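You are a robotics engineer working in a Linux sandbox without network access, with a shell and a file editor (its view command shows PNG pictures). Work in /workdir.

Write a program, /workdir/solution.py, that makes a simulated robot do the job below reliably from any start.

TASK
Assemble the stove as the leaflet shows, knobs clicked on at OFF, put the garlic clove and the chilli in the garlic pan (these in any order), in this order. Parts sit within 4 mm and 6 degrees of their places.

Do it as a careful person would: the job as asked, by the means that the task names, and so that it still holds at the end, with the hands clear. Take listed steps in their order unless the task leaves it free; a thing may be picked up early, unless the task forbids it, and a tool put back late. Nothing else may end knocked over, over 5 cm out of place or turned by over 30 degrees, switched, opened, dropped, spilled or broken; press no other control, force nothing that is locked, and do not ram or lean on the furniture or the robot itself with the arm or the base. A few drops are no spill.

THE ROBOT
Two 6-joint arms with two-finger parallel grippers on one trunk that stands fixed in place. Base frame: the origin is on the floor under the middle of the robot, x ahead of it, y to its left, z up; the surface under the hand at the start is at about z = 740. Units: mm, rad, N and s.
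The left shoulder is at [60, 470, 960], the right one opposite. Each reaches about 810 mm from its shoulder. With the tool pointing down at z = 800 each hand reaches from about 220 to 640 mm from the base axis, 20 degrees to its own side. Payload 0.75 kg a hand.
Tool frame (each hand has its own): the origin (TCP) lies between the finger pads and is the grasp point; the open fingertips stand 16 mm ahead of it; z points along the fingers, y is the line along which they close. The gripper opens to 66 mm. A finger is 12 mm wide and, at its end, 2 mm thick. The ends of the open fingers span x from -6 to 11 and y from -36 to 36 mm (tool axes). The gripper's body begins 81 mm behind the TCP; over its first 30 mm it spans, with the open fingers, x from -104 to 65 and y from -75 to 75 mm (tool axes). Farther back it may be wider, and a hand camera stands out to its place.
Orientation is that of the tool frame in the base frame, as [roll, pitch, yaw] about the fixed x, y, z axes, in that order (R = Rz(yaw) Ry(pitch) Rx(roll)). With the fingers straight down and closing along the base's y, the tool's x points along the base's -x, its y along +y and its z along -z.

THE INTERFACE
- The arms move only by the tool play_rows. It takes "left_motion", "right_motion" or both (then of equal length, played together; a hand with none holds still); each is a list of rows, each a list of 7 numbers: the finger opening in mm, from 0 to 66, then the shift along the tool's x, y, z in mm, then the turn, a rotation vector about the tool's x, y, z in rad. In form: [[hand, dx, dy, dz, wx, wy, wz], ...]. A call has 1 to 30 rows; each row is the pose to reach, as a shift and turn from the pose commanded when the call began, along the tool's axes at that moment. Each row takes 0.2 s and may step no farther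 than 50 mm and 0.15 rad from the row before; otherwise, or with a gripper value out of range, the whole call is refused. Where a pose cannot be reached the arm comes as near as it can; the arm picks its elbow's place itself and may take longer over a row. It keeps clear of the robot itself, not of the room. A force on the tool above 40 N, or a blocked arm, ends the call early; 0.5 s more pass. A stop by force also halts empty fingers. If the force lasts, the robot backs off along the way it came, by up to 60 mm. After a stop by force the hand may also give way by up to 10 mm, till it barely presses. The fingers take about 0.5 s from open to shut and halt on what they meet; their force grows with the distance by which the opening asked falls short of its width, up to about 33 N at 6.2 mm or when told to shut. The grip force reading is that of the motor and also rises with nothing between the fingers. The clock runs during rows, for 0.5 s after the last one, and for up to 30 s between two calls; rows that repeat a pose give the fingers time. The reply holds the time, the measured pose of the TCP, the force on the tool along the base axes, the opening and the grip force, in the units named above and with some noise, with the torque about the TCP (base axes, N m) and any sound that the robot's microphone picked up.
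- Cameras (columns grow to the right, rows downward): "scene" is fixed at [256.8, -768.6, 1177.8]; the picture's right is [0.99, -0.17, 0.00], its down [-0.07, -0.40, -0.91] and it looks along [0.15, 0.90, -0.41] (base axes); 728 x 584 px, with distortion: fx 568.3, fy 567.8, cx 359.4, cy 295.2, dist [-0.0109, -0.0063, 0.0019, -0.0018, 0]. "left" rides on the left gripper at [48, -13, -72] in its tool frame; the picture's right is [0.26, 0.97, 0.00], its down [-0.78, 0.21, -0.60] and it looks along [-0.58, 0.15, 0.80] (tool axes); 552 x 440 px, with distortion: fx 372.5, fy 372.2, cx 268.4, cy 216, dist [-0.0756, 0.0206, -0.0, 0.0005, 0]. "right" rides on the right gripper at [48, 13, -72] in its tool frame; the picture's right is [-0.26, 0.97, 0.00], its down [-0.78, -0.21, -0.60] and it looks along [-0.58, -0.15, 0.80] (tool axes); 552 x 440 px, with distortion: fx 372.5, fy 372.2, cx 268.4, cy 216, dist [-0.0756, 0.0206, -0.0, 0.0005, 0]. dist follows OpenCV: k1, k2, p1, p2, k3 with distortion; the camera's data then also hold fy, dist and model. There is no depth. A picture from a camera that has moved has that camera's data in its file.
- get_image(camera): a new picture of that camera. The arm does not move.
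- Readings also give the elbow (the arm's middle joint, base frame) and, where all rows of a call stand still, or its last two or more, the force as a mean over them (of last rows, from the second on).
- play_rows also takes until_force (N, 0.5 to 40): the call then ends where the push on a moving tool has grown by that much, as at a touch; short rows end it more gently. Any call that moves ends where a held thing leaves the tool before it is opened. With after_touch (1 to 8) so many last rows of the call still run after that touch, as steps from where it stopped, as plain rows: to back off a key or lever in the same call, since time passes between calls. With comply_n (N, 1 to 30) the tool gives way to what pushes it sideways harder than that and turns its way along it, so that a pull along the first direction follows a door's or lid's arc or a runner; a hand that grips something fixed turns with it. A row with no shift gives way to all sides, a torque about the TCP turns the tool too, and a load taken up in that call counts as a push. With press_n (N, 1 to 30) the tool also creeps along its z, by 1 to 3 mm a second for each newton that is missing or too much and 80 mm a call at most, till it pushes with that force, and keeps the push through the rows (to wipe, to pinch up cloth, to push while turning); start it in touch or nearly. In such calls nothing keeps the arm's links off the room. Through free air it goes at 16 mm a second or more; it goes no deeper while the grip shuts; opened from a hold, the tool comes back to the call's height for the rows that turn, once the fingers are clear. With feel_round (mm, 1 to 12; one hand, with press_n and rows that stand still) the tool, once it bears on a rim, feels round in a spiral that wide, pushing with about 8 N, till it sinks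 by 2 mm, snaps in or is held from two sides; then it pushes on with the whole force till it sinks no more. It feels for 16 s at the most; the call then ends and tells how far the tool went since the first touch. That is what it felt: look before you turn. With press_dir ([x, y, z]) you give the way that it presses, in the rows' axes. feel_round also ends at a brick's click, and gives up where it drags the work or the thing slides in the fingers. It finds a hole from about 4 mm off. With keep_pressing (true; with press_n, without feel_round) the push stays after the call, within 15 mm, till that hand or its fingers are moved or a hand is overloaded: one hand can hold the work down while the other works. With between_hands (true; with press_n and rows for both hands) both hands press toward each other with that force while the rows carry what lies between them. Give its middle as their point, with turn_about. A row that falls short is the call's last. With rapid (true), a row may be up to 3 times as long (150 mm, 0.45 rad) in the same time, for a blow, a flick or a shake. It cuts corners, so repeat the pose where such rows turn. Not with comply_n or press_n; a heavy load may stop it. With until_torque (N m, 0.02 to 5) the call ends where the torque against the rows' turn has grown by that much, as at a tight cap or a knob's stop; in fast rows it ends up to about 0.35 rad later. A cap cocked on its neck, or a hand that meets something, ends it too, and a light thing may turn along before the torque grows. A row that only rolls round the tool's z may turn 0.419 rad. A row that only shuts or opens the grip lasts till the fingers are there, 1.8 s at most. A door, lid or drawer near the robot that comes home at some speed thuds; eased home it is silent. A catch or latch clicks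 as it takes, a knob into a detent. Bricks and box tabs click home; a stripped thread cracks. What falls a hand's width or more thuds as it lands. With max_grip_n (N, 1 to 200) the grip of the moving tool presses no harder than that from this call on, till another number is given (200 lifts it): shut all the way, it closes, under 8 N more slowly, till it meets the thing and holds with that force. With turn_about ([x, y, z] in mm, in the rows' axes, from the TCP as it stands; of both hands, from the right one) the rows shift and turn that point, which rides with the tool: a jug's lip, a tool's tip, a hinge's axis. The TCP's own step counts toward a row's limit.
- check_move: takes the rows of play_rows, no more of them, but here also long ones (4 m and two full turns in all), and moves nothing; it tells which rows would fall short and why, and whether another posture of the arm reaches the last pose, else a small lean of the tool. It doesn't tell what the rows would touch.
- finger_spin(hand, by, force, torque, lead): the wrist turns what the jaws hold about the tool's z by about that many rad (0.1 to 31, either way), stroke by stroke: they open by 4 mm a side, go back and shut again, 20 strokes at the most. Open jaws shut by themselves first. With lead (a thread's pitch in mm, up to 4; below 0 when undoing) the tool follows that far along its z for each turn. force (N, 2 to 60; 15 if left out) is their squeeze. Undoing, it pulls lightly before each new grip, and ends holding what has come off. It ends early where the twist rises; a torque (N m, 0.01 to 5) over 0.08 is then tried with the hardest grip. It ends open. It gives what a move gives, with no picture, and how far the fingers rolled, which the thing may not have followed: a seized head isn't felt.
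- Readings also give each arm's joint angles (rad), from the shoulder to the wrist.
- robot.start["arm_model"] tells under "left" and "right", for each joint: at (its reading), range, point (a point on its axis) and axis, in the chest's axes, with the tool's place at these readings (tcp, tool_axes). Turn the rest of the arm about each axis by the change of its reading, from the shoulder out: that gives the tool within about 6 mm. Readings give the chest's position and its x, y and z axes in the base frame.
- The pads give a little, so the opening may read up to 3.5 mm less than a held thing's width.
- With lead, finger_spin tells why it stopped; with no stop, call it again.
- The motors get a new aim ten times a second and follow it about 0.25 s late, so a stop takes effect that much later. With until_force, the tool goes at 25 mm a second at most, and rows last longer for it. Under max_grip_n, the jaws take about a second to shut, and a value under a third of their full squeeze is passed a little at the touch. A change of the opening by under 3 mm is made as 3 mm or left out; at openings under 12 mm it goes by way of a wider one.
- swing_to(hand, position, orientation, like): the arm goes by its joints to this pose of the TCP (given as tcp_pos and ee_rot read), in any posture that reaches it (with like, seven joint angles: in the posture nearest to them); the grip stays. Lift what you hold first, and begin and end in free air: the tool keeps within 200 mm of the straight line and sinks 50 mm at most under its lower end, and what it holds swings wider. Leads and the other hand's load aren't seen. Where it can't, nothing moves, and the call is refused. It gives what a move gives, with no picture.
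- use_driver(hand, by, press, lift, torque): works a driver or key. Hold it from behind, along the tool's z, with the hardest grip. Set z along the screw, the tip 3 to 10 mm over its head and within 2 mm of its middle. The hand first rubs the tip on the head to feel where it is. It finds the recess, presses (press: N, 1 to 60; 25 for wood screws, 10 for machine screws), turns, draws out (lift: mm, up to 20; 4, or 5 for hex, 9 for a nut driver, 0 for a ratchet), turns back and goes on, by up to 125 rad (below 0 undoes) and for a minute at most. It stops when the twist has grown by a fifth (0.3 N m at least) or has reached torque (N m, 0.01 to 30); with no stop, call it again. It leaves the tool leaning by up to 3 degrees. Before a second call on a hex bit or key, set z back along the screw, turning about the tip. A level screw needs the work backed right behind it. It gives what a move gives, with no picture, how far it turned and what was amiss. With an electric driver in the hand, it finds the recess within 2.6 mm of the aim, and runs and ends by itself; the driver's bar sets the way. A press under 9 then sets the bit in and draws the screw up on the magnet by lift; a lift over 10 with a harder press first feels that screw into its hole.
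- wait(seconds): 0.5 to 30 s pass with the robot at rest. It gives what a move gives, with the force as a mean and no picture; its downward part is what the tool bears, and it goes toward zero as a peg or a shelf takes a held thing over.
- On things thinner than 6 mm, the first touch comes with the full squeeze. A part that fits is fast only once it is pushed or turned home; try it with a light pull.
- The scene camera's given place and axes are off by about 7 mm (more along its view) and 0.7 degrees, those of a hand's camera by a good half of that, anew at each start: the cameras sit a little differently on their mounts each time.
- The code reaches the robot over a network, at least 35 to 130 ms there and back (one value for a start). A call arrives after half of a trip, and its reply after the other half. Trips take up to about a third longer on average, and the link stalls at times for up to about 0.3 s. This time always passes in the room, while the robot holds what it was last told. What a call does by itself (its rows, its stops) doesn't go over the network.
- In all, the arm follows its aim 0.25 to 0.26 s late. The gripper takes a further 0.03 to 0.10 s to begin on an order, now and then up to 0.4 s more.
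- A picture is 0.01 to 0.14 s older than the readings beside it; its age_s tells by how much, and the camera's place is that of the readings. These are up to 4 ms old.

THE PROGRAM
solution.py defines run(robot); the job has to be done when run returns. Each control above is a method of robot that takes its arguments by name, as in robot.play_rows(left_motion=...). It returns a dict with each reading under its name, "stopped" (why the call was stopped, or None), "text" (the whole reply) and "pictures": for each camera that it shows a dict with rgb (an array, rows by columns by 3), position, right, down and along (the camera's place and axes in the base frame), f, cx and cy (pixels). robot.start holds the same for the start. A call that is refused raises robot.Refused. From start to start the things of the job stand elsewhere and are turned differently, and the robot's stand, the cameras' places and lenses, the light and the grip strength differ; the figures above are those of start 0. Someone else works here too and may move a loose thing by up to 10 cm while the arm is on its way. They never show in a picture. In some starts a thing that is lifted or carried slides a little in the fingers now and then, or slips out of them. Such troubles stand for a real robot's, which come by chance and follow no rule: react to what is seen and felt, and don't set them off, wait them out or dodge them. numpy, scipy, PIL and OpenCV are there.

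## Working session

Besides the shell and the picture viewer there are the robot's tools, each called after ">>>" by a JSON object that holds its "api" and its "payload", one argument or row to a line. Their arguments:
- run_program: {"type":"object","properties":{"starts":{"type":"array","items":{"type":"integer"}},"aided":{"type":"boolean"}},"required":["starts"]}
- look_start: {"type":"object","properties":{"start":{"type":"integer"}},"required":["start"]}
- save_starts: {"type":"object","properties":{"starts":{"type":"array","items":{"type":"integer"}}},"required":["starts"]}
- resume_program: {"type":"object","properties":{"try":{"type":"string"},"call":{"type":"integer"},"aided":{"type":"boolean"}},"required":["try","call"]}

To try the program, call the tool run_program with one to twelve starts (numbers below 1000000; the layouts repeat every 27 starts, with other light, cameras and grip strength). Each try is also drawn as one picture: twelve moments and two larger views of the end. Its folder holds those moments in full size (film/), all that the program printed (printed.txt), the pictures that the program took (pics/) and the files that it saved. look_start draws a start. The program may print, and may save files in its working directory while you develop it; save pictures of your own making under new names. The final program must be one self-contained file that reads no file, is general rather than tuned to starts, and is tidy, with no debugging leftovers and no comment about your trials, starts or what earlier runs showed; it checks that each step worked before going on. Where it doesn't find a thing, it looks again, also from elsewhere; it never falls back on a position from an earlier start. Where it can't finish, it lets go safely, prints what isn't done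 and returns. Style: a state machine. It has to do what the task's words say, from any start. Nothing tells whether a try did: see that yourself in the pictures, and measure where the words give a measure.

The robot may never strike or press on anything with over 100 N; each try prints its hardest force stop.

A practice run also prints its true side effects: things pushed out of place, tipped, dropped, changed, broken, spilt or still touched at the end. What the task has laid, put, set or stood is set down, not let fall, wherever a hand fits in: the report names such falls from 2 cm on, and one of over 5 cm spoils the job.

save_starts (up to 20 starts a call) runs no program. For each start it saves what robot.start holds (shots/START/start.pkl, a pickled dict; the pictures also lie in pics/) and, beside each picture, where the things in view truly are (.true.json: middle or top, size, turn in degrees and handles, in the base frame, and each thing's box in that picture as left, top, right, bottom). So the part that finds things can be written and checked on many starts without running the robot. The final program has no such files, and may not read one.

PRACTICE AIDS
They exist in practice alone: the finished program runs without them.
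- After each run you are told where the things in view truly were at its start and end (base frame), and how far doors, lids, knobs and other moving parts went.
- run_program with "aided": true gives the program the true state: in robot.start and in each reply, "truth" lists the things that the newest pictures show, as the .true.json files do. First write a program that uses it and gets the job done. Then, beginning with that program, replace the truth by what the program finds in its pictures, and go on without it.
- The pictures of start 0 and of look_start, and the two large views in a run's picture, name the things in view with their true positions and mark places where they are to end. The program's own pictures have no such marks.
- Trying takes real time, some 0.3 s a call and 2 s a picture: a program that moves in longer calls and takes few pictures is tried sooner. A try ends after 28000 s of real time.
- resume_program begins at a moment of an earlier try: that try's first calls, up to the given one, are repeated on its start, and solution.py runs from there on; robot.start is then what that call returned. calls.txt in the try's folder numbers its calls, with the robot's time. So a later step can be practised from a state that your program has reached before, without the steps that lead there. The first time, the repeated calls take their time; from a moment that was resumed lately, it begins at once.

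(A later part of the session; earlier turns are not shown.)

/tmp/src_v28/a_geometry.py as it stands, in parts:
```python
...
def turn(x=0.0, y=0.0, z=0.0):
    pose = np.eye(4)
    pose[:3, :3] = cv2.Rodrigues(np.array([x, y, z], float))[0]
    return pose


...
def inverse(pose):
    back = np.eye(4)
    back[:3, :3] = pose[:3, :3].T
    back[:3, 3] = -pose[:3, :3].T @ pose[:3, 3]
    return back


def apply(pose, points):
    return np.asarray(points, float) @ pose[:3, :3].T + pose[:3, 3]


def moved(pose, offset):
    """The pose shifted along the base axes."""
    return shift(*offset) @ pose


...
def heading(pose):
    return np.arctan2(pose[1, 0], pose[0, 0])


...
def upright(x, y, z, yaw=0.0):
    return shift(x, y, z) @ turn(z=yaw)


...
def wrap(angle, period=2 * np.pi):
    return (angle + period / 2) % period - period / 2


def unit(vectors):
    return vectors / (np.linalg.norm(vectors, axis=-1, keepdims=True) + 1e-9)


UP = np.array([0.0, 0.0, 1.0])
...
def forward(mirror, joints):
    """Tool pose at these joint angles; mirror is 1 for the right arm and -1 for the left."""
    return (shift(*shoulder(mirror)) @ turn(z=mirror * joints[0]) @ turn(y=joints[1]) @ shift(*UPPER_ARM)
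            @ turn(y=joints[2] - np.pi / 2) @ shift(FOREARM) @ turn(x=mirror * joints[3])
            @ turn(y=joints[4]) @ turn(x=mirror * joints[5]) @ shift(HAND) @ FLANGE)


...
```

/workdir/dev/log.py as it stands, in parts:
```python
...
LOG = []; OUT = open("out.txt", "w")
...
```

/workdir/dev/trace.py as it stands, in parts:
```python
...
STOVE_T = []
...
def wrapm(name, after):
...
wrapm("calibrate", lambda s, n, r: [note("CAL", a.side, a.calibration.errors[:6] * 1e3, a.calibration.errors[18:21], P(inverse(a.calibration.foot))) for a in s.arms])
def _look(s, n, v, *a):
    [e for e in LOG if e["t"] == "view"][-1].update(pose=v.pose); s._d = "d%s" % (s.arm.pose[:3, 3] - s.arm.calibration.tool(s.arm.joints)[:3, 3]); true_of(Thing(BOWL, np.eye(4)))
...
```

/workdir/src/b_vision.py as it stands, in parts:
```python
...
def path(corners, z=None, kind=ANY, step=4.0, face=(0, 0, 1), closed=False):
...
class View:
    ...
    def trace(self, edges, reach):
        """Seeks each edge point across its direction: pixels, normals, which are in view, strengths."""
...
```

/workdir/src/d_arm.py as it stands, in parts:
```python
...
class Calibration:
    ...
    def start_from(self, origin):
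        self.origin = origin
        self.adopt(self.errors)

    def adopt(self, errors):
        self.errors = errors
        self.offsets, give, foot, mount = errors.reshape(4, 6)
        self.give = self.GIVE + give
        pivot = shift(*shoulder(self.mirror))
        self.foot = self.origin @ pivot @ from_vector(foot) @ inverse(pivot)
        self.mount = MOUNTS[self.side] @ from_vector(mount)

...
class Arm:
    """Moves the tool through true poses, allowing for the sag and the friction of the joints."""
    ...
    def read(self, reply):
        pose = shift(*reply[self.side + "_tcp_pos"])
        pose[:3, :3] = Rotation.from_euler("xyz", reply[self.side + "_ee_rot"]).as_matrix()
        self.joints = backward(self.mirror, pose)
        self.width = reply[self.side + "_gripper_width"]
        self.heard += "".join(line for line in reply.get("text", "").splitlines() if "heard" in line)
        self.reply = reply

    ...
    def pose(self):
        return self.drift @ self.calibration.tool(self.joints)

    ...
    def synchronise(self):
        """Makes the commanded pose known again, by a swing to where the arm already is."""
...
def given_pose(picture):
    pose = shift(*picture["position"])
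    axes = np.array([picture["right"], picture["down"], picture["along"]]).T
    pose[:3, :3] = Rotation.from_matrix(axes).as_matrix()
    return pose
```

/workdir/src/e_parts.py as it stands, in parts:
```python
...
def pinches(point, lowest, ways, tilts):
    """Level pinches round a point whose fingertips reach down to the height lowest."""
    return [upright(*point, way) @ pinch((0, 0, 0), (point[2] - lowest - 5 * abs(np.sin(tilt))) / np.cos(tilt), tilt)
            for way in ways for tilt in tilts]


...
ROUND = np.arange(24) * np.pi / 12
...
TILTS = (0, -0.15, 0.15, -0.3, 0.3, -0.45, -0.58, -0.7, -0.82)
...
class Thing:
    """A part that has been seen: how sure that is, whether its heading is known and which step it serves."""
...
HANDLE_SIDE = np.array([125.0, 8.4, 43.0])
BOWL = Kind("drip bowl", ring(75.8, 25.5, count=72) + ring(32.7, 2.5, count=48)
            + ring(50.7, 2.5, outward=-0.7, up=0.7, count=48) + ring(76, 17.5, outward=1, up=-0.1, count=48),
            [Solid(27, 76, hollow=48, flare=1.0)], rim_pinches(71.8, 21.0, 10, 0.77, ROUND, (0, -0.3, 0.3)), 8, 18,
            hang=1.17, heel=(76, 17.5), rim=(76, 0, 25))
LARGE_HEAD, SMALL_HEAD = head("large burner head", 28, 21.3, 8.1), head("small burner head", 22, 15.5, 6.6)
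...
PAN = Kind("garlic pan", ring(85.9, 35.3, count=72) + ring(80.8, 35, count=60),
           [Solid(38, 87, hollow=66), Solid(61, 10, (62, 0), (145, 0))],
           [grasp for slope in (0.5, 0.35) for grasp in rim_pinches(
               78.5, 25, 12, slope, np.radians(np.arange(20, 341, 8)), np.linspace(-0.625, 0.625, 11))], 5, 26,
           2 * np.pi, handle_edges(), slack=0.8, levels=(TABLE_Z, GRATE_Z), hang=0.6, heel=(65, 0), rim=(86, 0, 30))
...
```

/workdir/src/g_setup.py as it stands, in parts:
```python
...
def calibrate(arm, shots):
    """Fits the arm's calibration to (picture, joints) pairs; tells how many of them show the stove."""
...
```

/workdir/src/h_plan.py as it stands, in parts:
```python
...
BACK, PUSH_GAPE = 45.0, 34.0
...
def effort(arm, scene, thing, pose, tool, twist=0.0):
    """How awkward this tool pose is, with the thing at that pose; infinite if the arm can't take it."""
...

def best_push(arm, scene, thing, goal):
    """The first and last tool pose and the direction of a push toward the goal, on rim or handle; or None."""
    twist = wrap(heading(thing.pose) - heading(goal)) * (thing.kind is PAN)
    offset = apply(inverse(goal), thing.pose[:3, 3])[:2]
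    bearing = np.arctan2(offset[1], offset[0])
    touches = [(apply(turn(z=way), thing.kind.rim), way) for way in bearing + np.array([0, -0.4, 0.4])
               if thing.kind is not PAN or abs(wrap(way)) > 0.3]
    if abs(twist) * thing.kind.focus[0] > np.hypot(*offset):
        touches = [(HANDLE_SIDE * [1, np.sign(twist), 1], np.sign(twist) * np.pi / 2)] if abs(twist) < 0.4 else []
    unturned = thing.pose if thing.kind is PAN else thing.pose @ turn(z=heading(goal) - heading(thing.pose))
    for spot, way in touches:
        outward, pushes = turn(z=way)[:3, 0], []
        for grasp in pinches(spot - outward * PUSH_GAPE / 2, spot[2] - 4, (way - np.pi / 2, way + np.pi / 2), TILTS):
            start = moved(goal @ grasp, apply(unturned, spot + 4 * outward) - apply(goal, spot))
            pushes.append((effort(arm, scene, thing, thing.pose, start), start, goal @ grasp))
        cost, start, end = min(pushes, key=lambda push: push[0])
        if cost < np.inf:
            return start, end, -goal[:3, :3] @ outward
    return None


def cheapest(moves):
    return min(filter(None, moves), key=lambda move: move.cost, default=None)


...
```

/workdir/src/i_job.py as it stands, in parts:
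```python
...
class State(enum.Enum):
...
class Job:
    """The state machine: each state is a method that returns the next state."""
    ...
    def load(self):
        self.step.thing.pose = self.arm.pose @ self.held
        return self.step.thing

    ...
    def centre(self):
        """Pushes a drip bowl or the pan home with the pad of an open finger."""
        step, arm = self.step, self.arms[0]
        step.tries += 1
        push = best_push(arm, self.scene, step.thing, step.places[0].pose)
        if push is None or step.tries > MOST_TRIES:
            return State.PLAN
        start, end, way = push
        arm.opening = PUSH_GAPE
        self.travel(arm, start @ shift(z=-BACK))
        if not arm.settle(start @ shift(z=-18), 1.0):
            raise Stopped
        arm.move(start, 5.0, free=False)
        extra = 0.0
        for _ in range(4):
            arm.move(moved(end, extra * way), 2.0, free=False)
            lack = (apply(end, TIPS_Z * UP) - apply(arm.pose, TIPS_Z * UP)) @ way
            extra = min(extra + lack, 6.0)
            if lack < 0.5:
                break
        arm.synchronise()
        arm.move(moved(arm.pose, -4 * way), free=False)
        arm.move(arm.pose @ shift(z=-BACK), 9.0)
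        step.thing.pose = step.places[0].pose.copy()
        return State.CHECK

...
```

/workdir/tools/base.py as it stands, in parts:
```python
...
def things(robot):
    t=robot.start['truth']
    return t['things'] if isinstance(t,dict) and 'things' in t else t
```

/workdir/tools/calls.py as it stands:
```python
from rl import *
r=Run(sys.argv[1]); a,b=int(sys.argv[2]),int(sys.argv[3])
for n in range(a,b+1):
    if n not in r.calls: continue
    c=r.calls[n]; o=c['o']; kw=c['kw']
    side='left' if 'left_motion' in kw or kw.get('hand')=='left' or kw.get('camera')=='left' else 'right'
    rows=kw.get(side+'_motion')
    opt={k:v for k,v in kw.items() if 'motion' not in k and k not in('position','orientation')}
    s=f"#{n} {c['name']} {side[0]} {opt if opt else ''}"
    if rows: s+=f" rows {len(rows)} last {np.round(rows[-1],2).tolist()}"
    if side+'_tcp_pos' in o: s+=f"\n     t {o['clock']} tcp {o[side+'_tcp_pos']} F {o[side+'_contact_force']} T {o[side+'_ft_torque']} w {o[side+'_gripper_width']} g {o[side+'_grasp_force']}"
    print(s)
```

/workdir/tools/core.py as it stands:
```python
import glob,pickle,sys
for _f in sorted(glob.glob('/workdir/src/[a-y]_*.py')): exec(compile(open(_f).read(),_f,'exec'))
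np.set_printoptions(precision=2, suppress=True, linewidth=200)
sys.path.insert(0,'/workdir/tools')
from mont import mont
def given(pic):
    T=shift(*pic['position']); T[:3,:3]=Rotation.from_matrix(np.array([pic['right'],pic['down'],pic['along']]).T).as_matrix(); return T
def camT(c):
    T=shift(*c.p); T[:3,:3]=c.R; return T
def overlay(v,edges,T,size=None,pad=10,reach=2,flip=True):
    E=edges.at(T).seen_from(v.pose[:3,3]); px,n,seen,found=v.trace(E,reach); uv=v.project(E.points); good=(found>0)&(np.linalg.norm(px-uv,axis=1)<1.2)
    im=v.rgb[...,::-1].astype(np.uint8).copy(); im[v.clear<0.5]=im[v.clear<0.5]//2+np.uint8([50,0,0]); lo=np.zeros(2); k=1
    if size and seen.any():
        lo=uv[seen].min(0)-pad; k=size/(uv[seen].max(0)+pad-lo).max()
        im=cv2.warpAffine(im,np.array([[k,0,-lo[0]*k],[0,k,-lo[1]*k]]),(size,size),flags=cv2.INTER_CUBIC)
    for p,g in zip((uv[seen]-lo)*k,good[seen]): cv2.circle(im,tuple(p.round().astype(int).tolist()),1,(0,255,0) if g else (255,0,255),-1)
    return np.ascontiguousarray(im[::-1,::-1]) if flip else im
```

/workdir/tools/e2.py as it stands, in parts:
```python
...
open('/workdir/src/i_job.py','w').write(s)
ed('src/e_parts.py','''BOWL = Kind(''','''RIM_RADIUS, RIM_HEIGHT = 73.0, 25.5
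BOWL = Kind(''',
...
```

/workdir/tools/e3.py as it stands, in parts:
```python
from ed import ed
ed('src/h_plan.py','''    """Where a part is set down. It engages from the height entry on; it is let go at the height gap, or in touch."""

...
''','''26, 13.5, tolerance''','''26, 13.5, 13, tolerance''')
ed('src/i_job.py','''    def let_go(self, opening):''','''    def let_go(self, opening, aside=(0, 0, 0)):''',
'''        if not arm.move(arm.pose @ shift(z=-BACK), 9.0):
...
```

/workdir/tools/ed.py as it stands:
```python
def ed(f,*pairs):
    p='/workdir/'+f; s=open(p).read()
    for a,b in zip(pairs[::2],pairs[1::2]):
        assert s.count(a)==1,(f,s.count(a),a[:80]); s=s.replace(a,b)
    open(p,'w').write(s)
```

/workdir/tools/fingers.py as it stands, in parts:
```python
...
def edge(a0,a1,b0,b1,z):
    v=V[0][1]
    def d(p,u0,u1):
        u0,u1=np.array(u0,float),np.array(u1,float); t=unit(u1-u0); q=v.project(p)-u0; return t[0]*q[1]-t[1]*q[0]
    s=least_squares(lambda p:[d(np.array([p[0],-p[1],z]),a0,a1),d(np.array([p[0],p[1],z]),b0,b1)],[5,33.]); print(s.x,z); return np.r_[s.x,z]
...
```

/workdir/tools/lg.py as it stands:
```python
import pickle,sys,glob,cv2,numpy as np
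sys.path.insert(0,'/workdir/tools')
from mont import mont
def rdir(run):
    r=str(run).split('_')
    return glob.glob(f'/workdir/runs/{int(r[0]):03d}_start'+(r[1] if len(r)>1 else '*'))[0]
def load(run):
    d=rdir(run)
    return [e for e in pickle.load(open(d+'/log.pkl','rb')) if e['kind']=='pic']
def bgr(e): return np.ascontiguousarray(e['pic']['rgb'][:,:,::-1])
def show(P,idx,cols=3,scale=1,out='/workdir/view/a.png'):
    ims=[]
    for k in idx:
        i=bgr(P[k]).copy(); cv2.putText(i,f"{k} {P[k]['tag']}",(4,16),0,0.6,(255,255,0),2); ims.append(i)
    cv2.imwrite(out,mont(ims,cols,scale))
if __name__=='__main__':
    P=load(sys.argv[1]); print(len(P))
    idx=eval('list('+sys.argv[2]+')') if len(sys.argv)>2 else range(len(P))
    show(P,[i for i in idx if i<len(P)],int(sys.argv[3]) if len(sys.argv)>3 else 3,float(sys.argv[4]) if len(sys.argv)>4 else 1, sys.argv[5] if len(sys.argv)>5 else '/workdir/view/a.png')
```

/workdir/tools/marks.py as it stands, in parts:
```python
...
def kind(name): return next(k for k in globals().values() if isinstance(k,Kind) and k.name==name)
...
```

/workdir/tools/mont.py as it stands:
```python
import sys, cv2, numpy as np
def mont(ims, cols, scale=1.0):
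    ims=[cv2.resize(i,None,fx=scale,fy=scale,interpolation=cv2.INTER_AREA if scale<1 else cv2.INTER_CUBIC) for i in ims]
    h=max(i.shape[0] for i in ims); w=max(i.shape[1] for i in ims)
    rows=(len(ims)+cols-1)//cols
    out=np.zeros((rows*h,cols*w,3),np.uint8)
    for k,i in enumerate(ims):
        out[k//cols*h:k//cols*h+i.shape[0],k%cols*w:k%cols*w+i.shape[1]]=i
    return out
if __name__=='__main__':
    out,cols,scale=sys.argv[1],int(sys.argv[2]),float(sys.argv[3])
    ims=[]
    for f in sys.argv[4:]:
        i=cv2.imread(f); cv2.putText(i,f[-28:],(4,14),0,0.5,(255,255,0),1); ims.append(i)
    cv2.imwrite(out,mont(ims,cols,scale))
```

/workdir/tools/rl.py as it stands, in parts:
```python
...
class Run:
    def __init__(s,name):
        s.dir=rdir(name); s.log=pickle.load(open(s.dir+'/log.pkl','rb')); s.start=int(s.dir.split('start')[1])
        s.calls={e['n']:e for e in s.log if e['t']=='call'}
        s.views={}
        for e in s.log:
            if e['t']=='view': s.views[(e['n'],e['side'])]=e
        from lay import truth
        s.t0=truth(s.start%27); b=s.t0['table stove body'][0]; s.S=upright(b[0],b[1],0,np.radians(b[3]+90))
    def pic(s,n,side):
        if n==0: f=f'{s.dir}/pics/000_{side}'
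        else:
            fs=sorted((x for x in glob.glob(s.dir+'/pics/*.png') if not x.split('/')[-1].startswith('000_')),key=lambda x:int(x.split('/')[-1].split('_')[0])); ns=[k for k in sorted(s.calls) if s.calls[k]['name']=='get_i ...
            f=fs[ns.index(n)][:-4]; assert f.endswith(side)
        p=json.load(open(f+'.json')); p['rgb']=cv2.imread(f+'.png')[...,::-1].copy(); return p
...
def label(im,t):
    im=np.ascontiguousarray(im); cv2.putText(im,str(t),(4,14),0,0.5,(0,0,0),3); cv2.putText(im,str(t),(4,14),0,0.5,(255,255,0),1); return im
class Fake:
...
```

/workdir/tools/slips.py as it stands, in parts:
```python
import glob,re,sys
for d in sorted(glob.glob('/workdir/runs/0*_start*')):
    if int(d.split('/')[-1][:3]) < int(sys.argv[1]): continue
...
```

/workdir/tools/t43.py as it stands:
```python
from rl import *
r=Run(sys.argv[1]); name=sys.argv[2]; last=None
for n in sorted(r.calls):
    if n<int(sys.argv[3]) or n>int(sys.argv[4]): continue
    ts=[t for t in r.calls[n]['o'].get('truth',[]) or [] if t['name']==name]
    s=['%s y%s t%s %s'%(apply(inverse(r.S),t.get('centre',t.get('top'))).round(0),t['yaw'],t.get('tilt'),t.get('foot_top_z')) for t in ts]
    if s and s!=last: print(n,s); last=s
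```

```bash
cd /workdir/tools; python calls.py 29_114 250 257; python t43.py 29_114 "small burner head" 244 262; python - <<'E'
from rl import *
r=Run('29_114')
for n in (253,254,255):
    o=r.calls[n]['o']; print(n,[l[:200] for l in o['text'].split('\n') if not l.startswith(('left_','right_','chest','truth'))])
a={}
for n in (253,254):
    for t in r.calls[n]['o']['truth']: print(n,t['name'],t.get('centre',t.get('top')),t.get('yaw'),t.get('tilt')) if t['name'] in ('table stove body','drip bowl','large burner head','small burner head') else None
ims=[label(r.pic(n,'left')['rgb'],n) for n in (243,260,349,351)]
cv2.imwrite('/workdir/view/m.png',np.vstack([np.hstack(ims[:2]),np.hstack(ims[2:])])[...,::-1])
E
```

```text
#250 play_rows l  rows 2 last [0.0, -2.68, 3.33, 1.62, -0.0, -0.01, -0.0]
     t 562.5 tcp [422.9, 123.8, 845.0] F [-2.6, 1.6, -0.7] T [0.01, 0.06, 0.07] w 42.5 g 5.2
#251 play_rows l  rows 2 last [0.0, 2.48, -2.03, 6.32, -0.0, 0.01, -0.0]
     t 563.5 tcp [423.2, 123.7, 840.4] F [-0.2, 0.8, 0.4] T [-0.04, -0.06, 0.03] w 42.5 g 5.5
#252 play_rows l  rows 2 last [0.0, -3.09, 0.09, 1.33, 0.0, -0.01, -0.0]
     t 564.6 tcp [423.4, 122.9, 838.8] F [-1.6, 1.6, 0.6] T [0.09, -0.01, 0.01] w 42.5 g 5.2
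#253 play_rows l  rows 3 last [0.0, 2.94, -0.03, 6.64, 0.0, 0.01, -0.0]
     t 565.8 tcp [423.4, 122.9, 834.3] F [1.0, -0.6, 1.8] T [0.06, 0.01, 0.03] w 42.2 g 5.3
#254 play_rows l  rows 3 last [0.0, -5.87, 0.68, -1.06, -0.0, -0.02, 0.0]
     t 567.1 tcp [424.8, 123.2, 831.2] F [-4.5, 3.6, -0.6] T [0.02, 0.1, -0.02] w 42.5 g 5.8
#255 play_rows l  rows 3 last [0.0, 5.95, -2.61, 8.46, 0.0, 0.02, 0.01]
     t 568.3 tcp [424.9, 123.1, 827.2] F [0.3, -0.9, 0.6] T [0.05, 0.0, 0.04] w 42.5 g 6.5
#256 play_rows l  rows 3 last [0.0, -0.08, 0.14, 3.0, -0.0, 0.0, -0.0]
     t 569.6 tcp [424.8, 123.1, 825.2] F [1.4, 0.2, 3.2] T [0.09, 0.01, 0.06] w 42.5 g 6.3
#257 play_rows l {'max_grip_n': 200.0} rows 4 last [58.0, -4.07, 2.16, -8.95, 0.0, -0.02, -0.01]
     t 571.0 tcp [424.0, 123.4, 825.1] F [-0.5, 2.3, -0.1] T [-0.01, -0.05, 0.0] w 57.7 g 0.0
244 ['[  32. -130.  833.] y-29.0 t1 [811.0, 856.0]']
245 ['[  35. -132.  835.] y-30.0 t1 [813.0, 857.0]']
246 ['[  34. -131.  835.] y-29.0 t1 [813.0, 858.0]']
247 ['[  34. -131.  835.] y-29.0 t1 [813.0, 857.0]']
248 ['[  34. -130.  835.] y-29.0 t1 [813.0, 858.0]']
249 ['[  34. -131.  831.] y-29.0 t1 [809.0, 853.0]']
250 ['[  34. -130.  827.] y-29.0 t2 [804.0, 849.0]']
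251 ['[  35. -130.  822.] y-29.0 t2 [799.0, 844.0]']
252 ['[  35. -131.  820.] y-29.0 t2 [798.0, 843.0]']
253 ['[  35. -131.  816.] y-29.0 t1 [794.0, 838.0]']
254 ['[  36. -130.  813.] y-31.0 t2 [790.0, 837.0]']
255 ['[  35. -130.  810.] y-30.0 t2 [787.0, 832.0]']
256 ['[  36. -130.  807.] y-30.0 t2 [784.0, 830.0]']
257 ['[  36. -131.  807.] y-30.0 t0 [785.0, 828.0]']
253 ['clock: 565.8', "left joints allow a turn about the tool's z of: [2.967, -2.967]"]
254 ['clock: 567.1', "left joints allow a turn about the tool's z of: [2.967, -2.967]"]
255 ['clock: 568.3', "left joints allow a turn about the tool's z of: [2.967, -2.967]"]
253 table stove body [386.0, 251.0, 780.0] -89.0 0
253 drip bowl [424.0, 124.0, 805.0] -45.0 0
253 large burner head [419.0, 382.0, 807.0] -30.0 0
253 drip bowl [419.0, 379.0, 805.0] -31.0 0
253 small burner head [422.0, 121.0, 816.0] -29.0 1
254 table stove body [386.0, 251.0, 780.0] -89.0 0
254 drip bowl [418.0, 131.0, 811.0] -16.0 6
254 large burner head [419.0, 381.0, 807.0] -30.0 0
254 drip bowl [409.0, 385.0, 811.0] -29.0 6
254 small burner head [423.0, 122.0, 813.0] -31.0 2
```

View /workdir/view/m.png

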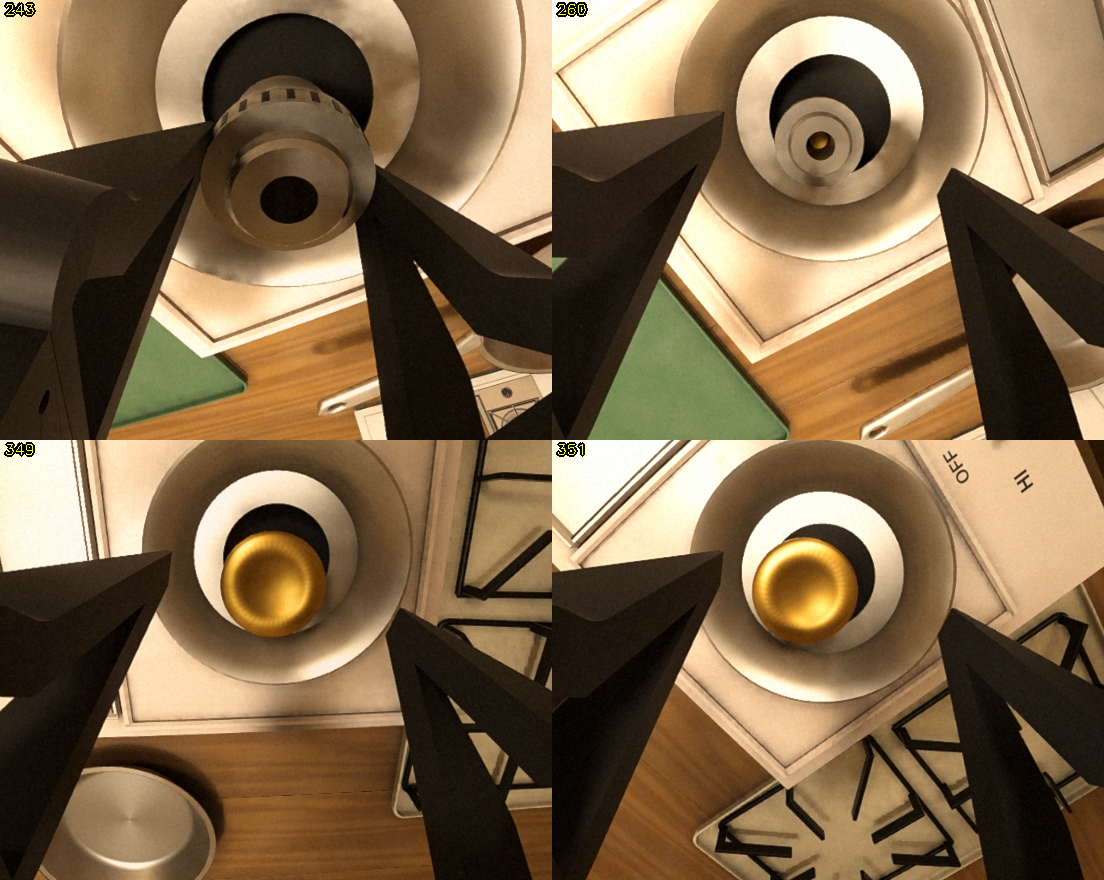

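```bash
cd /workdir/tools; cat > t90.py <<'E'
"""seated bowls that later moved"""
from rl import *
import os
tot=0
for d in sorted(glob.glob('/workdir/runs/0*_start*')):
    if not os.path.exists(d+'/log.pkl') or int(d.split('/')[-1][:3])<14: continue
    try: r=Run(d.split('/')[-1].replace('start','').lstrip('0'))
    except Exception as e: continue
    seated={}; ev=[]
    for n in sorted(r.calls):
        T=r.calls[n]['o'].get('truth') or []
        b=[t for t in T if t['name']=='table stove body']
        for t in T:
            if t['name']!='drip bowl': continue
            p=apply(inverse(r.S),t['centre'])
            for s in (1,-1):
                dd=p-[35,130*s,805]
                if np.linalg.norm(dd[:2])<25 and abs(dd[2])<15:
                    ok=abs(dd[2])<1 and not t.get('tilt')
                    if ok: seated[s]=seated.get(s,0)+1
                    elif seated.get(s,0)>25 and (dd[2]>2): ev.append((n,s,dd.round(0).tolist(),t.get('tilt'))); seated[s]=0
    tot+=len(seated)>0
    if ev: print(d[-14:],ev)
print(tot)
E
python t90.py
```

```text
ns/017_start18 [(320, -1, [-2.0, 1.0, 6.0], 5)]
ns/018_start10 [(228, -1, [-6.0, -5.0, 4.0], 2), (272, -1, [2.0, -16.0, 8.0], 12)]
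uns/018_start2 [(278, -1, [-7.0, -9.0, 6.0], 6)]
uns/018_start6 [(272, -1, [1.0, -10.0, 5.0], 5)]
s/029_start114 [(254, -1, [-4.0, 9.0, 6.0], 6), (254, 1, [-9.0, 4.0, 6.0], 6)]
49
```

```bash
cd /workdir/tools; cat > t91.py <<'E'
from rl import *
import re
for name,n in [('17_18',320),('18_10',228),('18_10',272),('18_2',278),('18_6',272),('29_114',254)]:
    r=Run(name); L=open(r.dir+'/out.txt').read().split('\n')
    pl=[l for l in L if re.match(r'#(\d+) t=\d+ PLAN',l) and int(re.match(r'#(\d+)',l).group(1))<n][-1]
    print('==',name,n,pl[:100])
    for k in range(n-2,n+2):
        c=r.calls[k]; o=c['o']; kw=c['kw']; side='left' if 'left_motion' in kw or kw.get('hand')=='left' or kw.get('camera')=='left' else 'right'
        T=o.get('truth') or []
        f=lambda nm:[ (apply(inverse(r.S),t['centre']).round(0).astype(int).tolist(),t.get('tilt')) for t in T if t['name']==nm]
        print(' ',k,c['name'],side[0],{a:b for a,b in kw.items() if a in('press_n','feel_round')},o.get(side+'_contact_force'),o.get(side+'_gripper_width'),'bowl',f('drip bowl'),'head',f('small burner head'),'body',f('table stove body'))
E
python t91.py
```

```text
== 17_18 320 #307 t=635 PLAN large burner cap on its head try 2 left cost 0.7 tilt 0 from (-100.9 -194.2 810.0|0.
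  318 play_rows l {} [-1.0, -0.9, 0.1] 57.1 bowl [([32, -131, 805], 0), ([33, 131, 805], 0)] head [([35, -130, 807], 0)] body [([0, 0, 780], 0)]
  319 play_rows l {} [-1.0, -0.9, -3.4] 57.1 bowl [([32, -131, 805], 0), ([33, 131, 805], 0)] head [([35, -130, 807], 0)] body [([0, 0, 780], 0)]
  320 play_rows l {} [-1.3, 1.1, -0.8] 0.0 bowl [([33, -129, 811], 5), ([33, 131, 805], 0)] head [([36, -130, 807], 0)] body [([0, 0, 780], 0)]
  321 play_rows l {} [2.8, -3.1, 0.9] 66.0 bowl [([33, -128, 805], 0), ([33, 131, 805], 0)] head [([36, -130, 807], 0)] body [([0, 0, 780], 0)]
== 18_10 228 #202 t=467 PLAN large burner head on its jet try 1 left cost 0.7 tilt 0 from (-120.9 -306.1 743.8|-0
  226 play_rows l {} [0.3, 0.0, 5.2] 55.8 bowl [([36, -128, 805], 0), ([36, 130, 805], 0)] head [([220, -466, 766], 0)] body [([0, 0, 780], 0)]
  227 play_rows l {} [-2.0, 0.8, 8.2] 55.8 bowl [([36, -128, 805], 0), ([36, 130, 805], 0)] head [([220, -466, 766], 0)] body [([0, 0, 780], 0)]
  228 play_rows l {} [-0.7, -0.7, -1.4] 65.8 bowl [([29, -135, 809], 2), ([32, 131, 805], 0)] head [([220, -466, 766], 0)] body [([-2, 0, 780], 0)]
  229 play_rows l {} [-0.3, -0.9, -2.8] 65.8 bowl [([33, -130, 805], 0), ([32, 131, 805], 0)] head [([220, -466, 766], 0)] body [([-2, 0, 780], 0)]
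== 18_10 272 #252 t=543 PLAN small burner head on its jet try 2 left cost 0.5 tilt 0 from (-101.9 -194.5 810.0|0.
  270 play_rows l {} [1.6, -1.6, 6.7] 43.8 bowl [([35, -159, 825], 1), ([32, 131, 805], 0)] head [([35, -129, 838], 1)] body [([-2, 0, 780], 0)]
  271 play_rows l {} [0.2, -0.6, 7.9] 43.8 bowl [([35, -159, 825], 1), ([32, 131, 805], 0)] head [([35, -129, 838], 1)] body [([-2, 0, 780], 0)]
  272 play_rows l {'press_n': 10, 'feel_round': 4} [-0.4, -0.3, 3.6] 43.0 bowl [([37, -146, 813], 12), ([32, 131, 805], 0)] head [([34, -130, 819], 2)] body [([-2, 0, 780], 0)]
  273 play_rows l {} [-0.2, 0.1, -3.8] 43.0 bowl [([37, -146, 813], 12), ([32, 131, 805], 0)] head [([33, -129, 836], 2)] body [([-2, 0, 780], 0)]
== 18_2 278 #254 t=522 PLAN small burner head on its jet try 1 right cost 1.9 tilt 26 from (258.8 -482.0 744.2|-
  276 play_rows r {'press_n': 10, 'feel_round': 4} [5.5, 10.6, 9.3] 43.0 bowl [([33, -131, 805], 0), ([35, 132, 805], 0)] head [([34, -130, 807], 0)] body [([0, 0, 780], 0)]
  277 play_rows r {} [1.9, 6.6, 7.0] 65.7 bowl [([33, -131, 805], 0), ([35, 132, 805], 0)] head [([34, -130, 807], 0)] body [([0, 0, 780], 0)]
  278 play_rows r {} [5.3, 9.5, -1.4] 65.9 bowl [([28, -139, 811], 6), ([35, 132, 805], 0)] head [([34, -130, 807], 0)] body [([0, 0, 780], 0)]
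  279 swing_to r {} [0.6, 0.9, -0.8] 65.9 bowl [([28, -139, 811], 6), ([35, 132, 805], 0)] head [([34, -130, 807], 0)] body [([0, 0, 780], 0)]
== 18_6 272 #252 t=545 PLAN large burner cap on its head try 2 left cost 0.5 tilt 0 from (-100.8 -193.2 810.0|0.
  270 play_rows l {} [1.4, -0.2, 0.6] 57.7 bowl [([34, -131, 805], 0), ([37, 128, 805], 0)] head [([35, -131, 807], 0)] body [([0, 0, 780], 0)]
  271 play_rows l {} [-0.5, -0.1, 2.2] 57.7 bowl [([34, -131, 805], 0), ([37, 128, 805], 0)] head [([35, -131, 807], 0)] body [([0, 0, 780], 0)]
  272 play_rows l {} [-2.0, 0.2, 5.2] 58.0 bowl [([36, -140, 810], 5), ([37, 128, 805], 0)] head [([35, -131, 807], 0)] body [([0, 0, 780], 0)]
  273 play_rows l {} [0.5, -0.1, -1.4] 65.7 bowl [([36, -140, 810], 5), ([37, 128, 805], 0)] head [([35, -131, 807], 0)] body [([0, 0, 780], 0)]
== 29_114 254 #231 t=531 PLAN small burner head on its jet try 2 left cost 0.5 tilt 0 from (-102.0 -194.7 810.0|0.
  252 play_rows l {} [-1.6, 1.6, 0.6] 42.5 bowl [([37, -128, 805], 0), ([36, 127, 805], 0)] head [([35, -131, 820], 2)] body [([1, 0, 780], 0)]
  253 play_rows l {} [1.0, -0.6, 1.8] 42.2 bowl [([37, -128, 805], 0), ([36, 127, 805], 0)] head [([35, -131, 816], 1)] body [([1, 0, 780], 0)]
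  254 play_rows l {} [-4.5, 3.6, -0.6] 42.5 bowl [([31, -121, 811], 6), ([26, 134, 811], 6)] head [([36, -130, 813], 2)] body [([1, 0, 780], 0)]
  255 play_rows l {} [0.3, -0.9, 0.6] 42.5 bowl [([31, -121, 811], 6), ([26, 134, 811], 6)] head [([35, -130, 810], 2)] body [([1, 0, 780], 0)]
```

```bash
cd /workdir; ls dev; cat dev/offset.py; python - <<'E'
import pickle
L=pickle.load(open('/workdir/runs/029_start114/log.pkl','rb'))
c=[e for e in L if e['t']=='call' and e['n'] in(346,347)]
for e in c: print(e['name'],list(e['o'].keys()))
E
sed -n 345,350p runs/029_start114/calls.txt | cut -c1-150
```

```text
body.py
bowls.py
calib.py
dropper.py
lenient.py
log.py
offset.py
part.py
stats.py
survey.py
trace.py
weak.py
RNG = np.random.default_rng(int(time.time() * 1000)); OFF = set()
_set_down = Job.set_down
def set_down(self):
    if self.step.kind.rim and self.move.place.exact and self.step not in OFF:
        OFF.add(self.step); a = RNG.uniform(0, 6.28); d = RNG.uniform(4, 11)
        self.move.goal = moved(self.move.goal, (d * np.cos(a), d * np.sin(a), 0)) @ turn(z=RNG.uniform(-0.15, 0.15)); note("OFFSET", P(self.move.goal))
    return _set_down(self)
Job.set_down = set_down
play_rows ['stopped', 'text', 'clock', 'left_tcp_pos', 'left_ee_rot', 'left_contact_force', 'left_mean force', 'left_ft_torque', 'left_gripper_width', 'left_grasp_force', 'left_joint angles', 'left_elbow', 'right_tcp_pos', 'right_ee_rot', 'right_contact_force', 'right_mean force', 'right_ft_torque', 'right_gripper_width', 'right_grasp_force', 'right_joint angles', 'right_elbow', "left joints allow a turn about the tool's z of", 'chest position', 'chest axes', 'truth']
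get_image ['stopped', 'text', 'taken', 'truth']
345 740.0 s play_rows
346 742.5 s play_rows
347 742.6 s get_image
348 746.1 s play_rows
349 746.3 s get_image
350 750.8 s play_rows
```

```bash
cd /workdir/tools; cat core.py | head -20; cat > mkresume.py <<'E'
"""mkresume.py RUN NDONE -> dev/resume.py : restores calibration and the first NDONE steps"""
from rl import *
r=Run(sys.argv[1]); nd=int(sys.argv[2]); out={}
cal=[e for e in r.log if e['t']=='cal']
for side in ('left','right'):
    ks=[k for k,s in sorted(r.views) if s==side]
    e=r.views[(ks[1],side)]; mirror=1 if side=='right' else -1
    gm=inverse(forward(mirror,e['joints']))@given_pose(r.pic(ks[1],side))
    if cal: o,er=cal[0][side]
    else:
        cnt={}
        for v in r.log:
            if v['t']=='view' and v['side']==side: cnt[v['n']]=cnt.get(v['n'],0)+1
        ks=[k for k in ks if cnt[k]>1]
        a=Arm(Fake(r.start),side); shots=[(r.pic(k,side),r.views[(k,side)]['joints']) for k in ks]
        a.calibration.start_from(r.views[(ks[-1],side)]['foot']); print(side,len(ks),calibrate(a,shots),a.calibration.errors[:6]*1e3)
        o,er=a.calibration.origin,a.calibration.errors
    out[side]=(gm.tolist(),o.tolist(),er.tolist())
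open('/workdir/dev/resume.py','w').write(f'''RESUME = {out!r}
STOVE_T.append(np.array({r.S.tolist()!r}))
Arm.given_mount = property(lambda self: np.array(RESUME[self.side][0]))
def _calibrate(self):
    for arm in self.arms:
        arm.calibration.origin = np.array(RESUME[arm.side][1]); arm.calibration.adopt(np.array(RESUME[arm.side][2]))
        arm.synchronise()
    self.scene.to_base = inverse(self.arms[0].calibration.foot)
    self.arm = min(self.arms, key=lambda arm: abs(arm.pose[1, 3]))
    for step in self.steps[:{nd}]:
        step.thing = Thing(step.kind, step.places[0].pose.copy()); step.thing.step = step; step.done = step.reviewed = step.clicked = True
        step.clicked = step.places[0].clicks; self.scene.things.append(step.thing)
    return State.SURVEY
Job.calibrate = _calibrate
''')
E
OMP_NUM_THREADS=1 python mkresume.py 29_114 6; cd ..; python - <<'E'
import sys; sys.path.insert(0,'tools')
from ed import ed
ed('dev/trace.py','''def _look(s, n, v, *a):''','''wrapm("calibrate", lambda s, n, r: LOG.append(dict(t="cal", **{a.side: (a.calibration.origin, a.calibration.errors) for a in s.arms})))
def _look(s, n, v, *a):''')
E
```

```text
import glob,pickle,sys
for _f in sorted(glob.glob('/workdir/src/[a-y]_*.py')): exec(compile(open(_f).read(),_f,'exec'))
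np.set_printoptions(precision=2, suppress=True, linewidth=200)
sys.path.insert(0,'/workdir/tools')
from mont import mont
def given(pic):
    T=shift(*pic['position']); T[:3,:3]=Rotation.from_matrix(np.array([pic['right'],pic['down'],pic['along']]).T).as_matrix(); return T
def camT(c):
    T=shift(*c.p); T[:3,:3]=c.R; return T
def overlay(v,edges,T,size=None,pad=10,reach=2,flip=True):
    E=edges.at(T).seen_from(v.pose[:3,3]); px,n,seen,found=v.trace(E,reach); uv=v.project(E.points); good=(found>0)&(np.linalg.norm(px-uv,axis=1)<1.2)
    im=v.rgb[...,::-1].astype(np.uint8).copy(); im[v.clear<0.5]=im[v.clear<0.5]//2+np.uint8([50,0,0]); lo=np.zeros(2); k=1
    if size and seen.any():
        lo=uv[seen].min(0)-pad; k=size/(uv[seen].max(0)+pad-lo).max()
        im=cv2.warpAffine(im,np.array([[k,0,-lo[0]*k],[0,k,-lo[1]*k]]),(size,size),flags=cv2.INTER_CUBIC)
    for p,g in zip((uv[seen]-lo)*k,good[seen]): cv2.circle(im,tuple(p.round().astype(int).tolist()),1,(0,255,0) if g else (255,0,255),-1)
    return np.ascontiguousarray(im[::-1,::-1]) if flip else im
left 13 13 [  0.    -1.93   0.63 -52.7  -17.93 -14.66]
right 11 10 [ 0.01  6.09 -5.49  2.61 14.83 31.09]
```

```bash
cd /workdir; python - <<'E'
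import sys; sys.path.insert(0,'tools')
from ed import ed
s=open('src/h_plan.py').read()
a=s.index('def best_push'); b=s.index('def cheapest')
s=s[:a]+'''def pan_push(arm, scene, pan, goal):
    """The first and last tool pose and the direction of a push toward the goal, on rim or handle; or None."""
    twist = wrap(heading(pan.pose) - heading(goal))
    offset = apply(inverse(goal), pan.pose[:3, 3])[:2]
    bearing = np.arctan2(offset[1], offset[0])
    touches = [(apply(turn(z=way), PAN.rim), way) for way in bearing + np.array([0, -0.4, 0.4]) if abs(wrap(way)) > 0.3]
    if abs(twist) * PAN.focus[0] > np.hypot(*offset):
        touches = [(HANDLE_SIDE * [1, np.sign(twist), 1], np.sign(twist) * np.pi / 2)] if abs(twist) < 0.4 else []
    for spot, way in touches:
        outward, pushes = turn(z=way)[:3, 0], []
        for grasp in pinches(spot - outward * PUSH_GAPE / 2, spot[2] - 4, (way - np.pi / 2, way + np.pi / 2), TILTS):
            start = moved(goal @ grasp, apply(pan.pose, spot + 4 * outward) - apply(goal, spot))
            pushes.append((effort(arm, scene, pan, pan.pose, start), start, goal @ grasp))
        cost, start, end = min(pushes, key=lambda push: push[0])
        if cost < np.inf:
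            return start, end, -goal[:3, :3] @ outward
    return None


def bowl_press(arm, scene, bowl, goal):
    """The same for a press with shut fingers on that side of a drip bowl's rim which rides up on the well's edge."""
    offset = (bowl.pose - goal)[:3, 3] * [1, 1, 0]
    bearing, back = np.arctan2(offset[1], offset[0]), offset + (6 + 1.4 * np.linalg.norm(offset)) * UP
    spot = apply(upright(*goal[:3, 3], bearing), BOWL.rim)
    cost, end = min(((effort(arm, scene, bowl, bowl.pose, moved(tool, back)), tool)
                     for tool in pinches(spot, spot[2], bearing + ROUND[::4], TILTS)), key=lambda press: press[0])
    return (moved(end, back), end, -unit(back)) if cost < np.inf else None


'''+s[b:]
open('src/h_plan.py','w').write(s)
ed('src/e_parts.py','rim=(76, 0, 25))','rim=(73, 0, 25))')
ed('src/i_job.py','''        """Pushes a drip bowl or the pan home with the pad of an open finger."""''','''        """Presses a drip bowl home with the fingertips, or pushes the pan home with the pad of an open finger."""''',
'''        push = best_push(arm, self.scene, step.thing, step.places[0].pose)
''','''        planner, opening = (pan_push, PUSH_GAPE) if step.kind is PAN else (bowl_press, 0.0)
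        push = planner(arm, self.scene, step.thing, step.places[0].pose)
''','''        start, end, way = push
        arm.opening = PUSH_GAPE
''','''        (start, end, way), arm.opening = push, opening
''')
E
echo 'STEPS = [0, 1, 2, 3, 4, 5, 6, 7]' > /tmp/x; cat > dev/upto.py <<'E'
def _missing(self):
    kinds = [step.kind for step in self.steps]
    known = [thing.kind.name for thing in self.scene.things if thing.headed]
    return [kind for kind in dict.fromkeys(kinds) if known.count(kind.name) < kinds.count(kind)]
def tweak(job): job.steps = job.steps[:8]
E
./build.sh trace resume upto
```

```text
2103 solution.py
```

>>> {"api": "resume_program", "payload": {
  "try": "029_start114",
  "call": 346,
  "aided": true
}}

```text
start 114: the program ran to its end; ended at 983 s after 130 calls; force stops 0; side effects: none; picture: runs/030_start114/film.png
truly, at the start (base frame, mm): table stove body middle [386.0, 251.0, 780.0], turned -89.0 degrees; drip bowl middle [580.0, -125.0, 757.0], turned -90.0 degrees; large burner head middle [283.0, -80.0, 766.0], turned -90.0 degrees; large burner cap middle [385.0, -242.0, 749.0], turned -90.0 degrees; pan support middle [553.0, 615.0, 761.0], turned 88.0 degrees; drip bowl middle [408.0, -125.0, 757.0], turned -90.0 degrees; small burner head middle [620.0, -245.0, 766.0], turned -90.0 degrees; small burner cap middle [283.0, -160.0, 749.0], turned -90.0 degrees; pan support middle [351.0, 630.0, 761.0], turned -90.0 degrees; stirring spoon middle [531.0, -308.0, 757.0], turned -90.0 degrees; garlic pan middle [659.0, 187.0, 770.0], turned -93.0 degrees; stove knob middle [283.0, -235.0, 756.0], turned -65.0 degrees; stove knob middle [283.0, -300.0, 756.0], turned -130.0 degrees; garlic clove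 middle [456.0, -245.0, 753.0], turned -20.0 degrees; pan top [663.0, 250.0, 744.0], turned -93.0 degrees; chilli middle [541.0, -244.0, 752.0], turned 5.0 degrees
truly, at the end (base frame, mm): table stove body middle [386.0, 251.0, 780.0], turned -89.0 degrees; drip bowl middle [425.0, 120.0, 805.0], turned -18.0 degrees; large burner head middle [419.0, 381.0, 807.0], turned -31.0 degrees; large burner cap middle [419.0, 381.0, 827.0], turned -15.0 degrees; pan support middle [424.0, 120.0, 827.0], turned 1.0 degrees; drip bowl middle [421.0, 380.0, 805.0], turned -27.0 degrees; small burner cap middle [422.0, 122.0, 827.0], turned -104.0 degrees; pan support middle [418.0, 381.0, 827.0], turned -89.0 degrees; stirring spoon middle [530.0, -308.0, 757.0], turned -90.0 degrees; garlic pan middle [659.0, 187.0, 770.0], turned -93.0 degrees; stove knob middle [283.0, -235.0, 756.0], turned -65.0 degrees; stove knob middle [283.0, -300.0, 756.0], turned -130.0 degrees; garlic clove middle [456.0, -245.0, 753.0], turned -20.0 degrees; chilli middle [541.0, -244.0, 752.0], turned 5.0 degrees; dishcloth middle [364.0, -553.0, 753.0], its own corners [[505.0, -520.0, 741.0], [444.0, -665.0, 741.0], [248.0, -548.0, 741.0], [300.0, -392.0, 741.0]], 41% lying open; grate tray middle [455.0, 630.0, 746.0], turned -90.0 degrees
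All done.
```

```bash
cd /workdir; cut -c1-190 runs/030_start114/out.txt | sed -n 2,30p; cd tools; python t43.py 30_114 "drip bowl" 0 130 | tail -30
```

```text
#10 PLAN -> State.REVIEW pan support over the large burner
   #12 track d[-0.2  0.1 -0.1] 0.67 (23.9 134.6 795.0|2.4 -2.5 0) was (11.1 -4.6 -2.8|0.0 0.0 -0) T(26 134 811|6 -29)
   #14 track d[-0.2  0.   0. ] 0.78 (23.3 134.7 795.2|3.5 -3.7 0) was (0.5 -0.2 -0.2|2.4 -2.5 -0) T(26 134 811|6 -29)
#11 REVIEW CHECK (23.6 134.7 797.8|5.7 -1.7 0)
   #16 track d[-0.  0. -0.] 0.79 (23.7 134.7 798.0|6.3 -1.5 0) was (-0.1 0.0 -0.3|5.7 -1.7 -0) T(26 134 811|6 -29)
   #18 track d[-0.2 -0.   0. ] 0.81 (23.6 134.6 797.9|6.3 -1.7 0) was (0.1 0.0 0.2|6.3 -1.5 0) T(26 134 811|6 -29)
#19 RELOCATE False (390.6 255.9 1.7|0.1 0.1 2)
   CHECK FAILED CENTRE 3.72
#27 CENTRE CHECK (35.0 130.0 792.2|0.0 0.0 0)
   #37 track d[-0.2  0.2 -0.1] 0.79 (37.5 128.5 790.1|-0.8 -1.8 -0) was (-2.5 1.5 2.1|0.0 0.0 0) T(38 128 805|0 -28)
   #39 track d[-0.3  0.1 -0. ] 0.85 (37.0 128.9 791.0|-0.0 -0.1 -0) was (0.5 -0.4 -1.0|-0.8 -1.8 -0) T(38 128 805|0 -28)
   CHECK done 0.70
#39 PLAN -> State.REVIEW pan support over the large burner
   #41 track d[-0.2  0.1 -0.1] 0.80 (37.0 128.8 792.0|-0.4 0.8 0) was (0.0 0.1 0.6|0.1 0.8 -0) T(38 128 805|0 -28)
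   #43 track d[-0.2 -0.  -0.1] 0.86 (37.0 128.8 790.8|-0.5 -0.7 0) was (0.0 0.0 1.1|-0.4 0.8 -0) T(38 128 805|0 -28)
#40 REVIEW PLAN (37.0 128.8 791.4|-0.7 -0.0 0)
#43 t=828 PLAN pan support over the large burner try 1 left cost 0.6 tilt 0 from (-28.9 379.6 742.6|0.0 -0.1 89) to (35.0 130.0 810.0|0.0 0.0 90) 
   #45 track d[0. 0. 0.] 0.96 (-28.4 379.5 743.7|-0.1 -0.0 89) was (-0.5 0.1 -1.1|0.0 -0.1 0) T(-27 380 761|0 -91)
   #48 grasp CARRY w 3.7 33.1 (0.0 1.1 -0.1|-0.1 -0.2 -0)
   #51 load d[0. 0. 0.] 0.92  slid (-0.6 1.3 -0.5|-0.1 0.0 0) at (34.7 128.8 839.6|-0.2 0.0 90) T(35 128 857|0 -90) w 3.7
     #53 bring 13: (-0.4 -0.1 12.2|0.1 0.1 0) [-0.6, -0.3, -3.8]
   #54 load d[0. 0. 0.] 0.87  slid (-0.5 1.4 -0.2|-0.1 -0.1 0) at (34.4 130.1 822.6|0.2 0.0 90) T(35 130 839|0 -90) w 3.7
     #59 bring 10: (1.0 1.0 9.9|-0.2 -0.1 -0) [1.0, 0.2, -3.5]
     #60 bring 4: (0.0 -0.1 3.9|0.0 0.1 -0) [1.5, 0.0, -1.3]
     #61 bring 0: (0.0 -0.1 0.4|0.2 0.1 0) [1.2, 0.1, -0.6]
     #62 bring -3: (0.3 0.1 0.2|0.2 0.1 -0) [0.3, 0.2, 7.3]
   #66 track d[0. 0. 0.] 0.76 (34.8 130.1 810.1|-0.3 0.1 90) was (0.4 0.0 -0.1|0.0 0.0 -0) T(35 129 827|0 -90)
   CHECK done 0.08
#66 PLAN -> State.REVIEW pan support over the small burner
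1 ['[  31. -121.  811.] y-16.0 t6 [787.0, 835.0]', '[ 26. 134. 811.] y-28.0 t6 [788.0, 834.0]']
30 ['[  31. -121.  811.] y-16.0 t6 [787.0, 835.0]', '[ 37. 128. 806.] y-27.0 t0 [792.0, 819.0]']
32 ['[  31. -121.  811.] y-16.0 t6 [787.0, 834.0]', '[ 38. 128. 806.] y-27.0 t0 [792.0, 819.0]']
33 ['[  31. -121.  811.] y-16.0 t6 [787.0, 834.0]', '[ 39. 128. 806.] y-27.0 t0 [792.0, 820.0]']
34 ['[  31. -121.  811.] y-16.0 t6 [787.0, 834.0]', '[ 38. 128. 805.] y-27.0 t0 [792.0, 819.0]']
88 ['[  37. -130.  805.] y-18.0 t0 [792.0, 819.0]', '[ 38. 128. 805.] y-27.0 t0 [792.0, 819.0]']
89 ['[  37. -131.  806.] y-18.0 t0 [792.0, 819.0]', '[ 38. 128. 805.] y-27.0 t0 [792.0, 819.0]']
90 ['[  38. -132.  806.] y-18.0 t0 [792.0, 819.0]', '[ 38. 128. 805.] y-27.0 t0 [792.0, 819.0]']
92 ['[  38. -132.  805.] y-18.0 t0 [792.0, 819.0]', '[ 38. 128. 805.] y-27.0 t0 [792.0, 819.0]']
```

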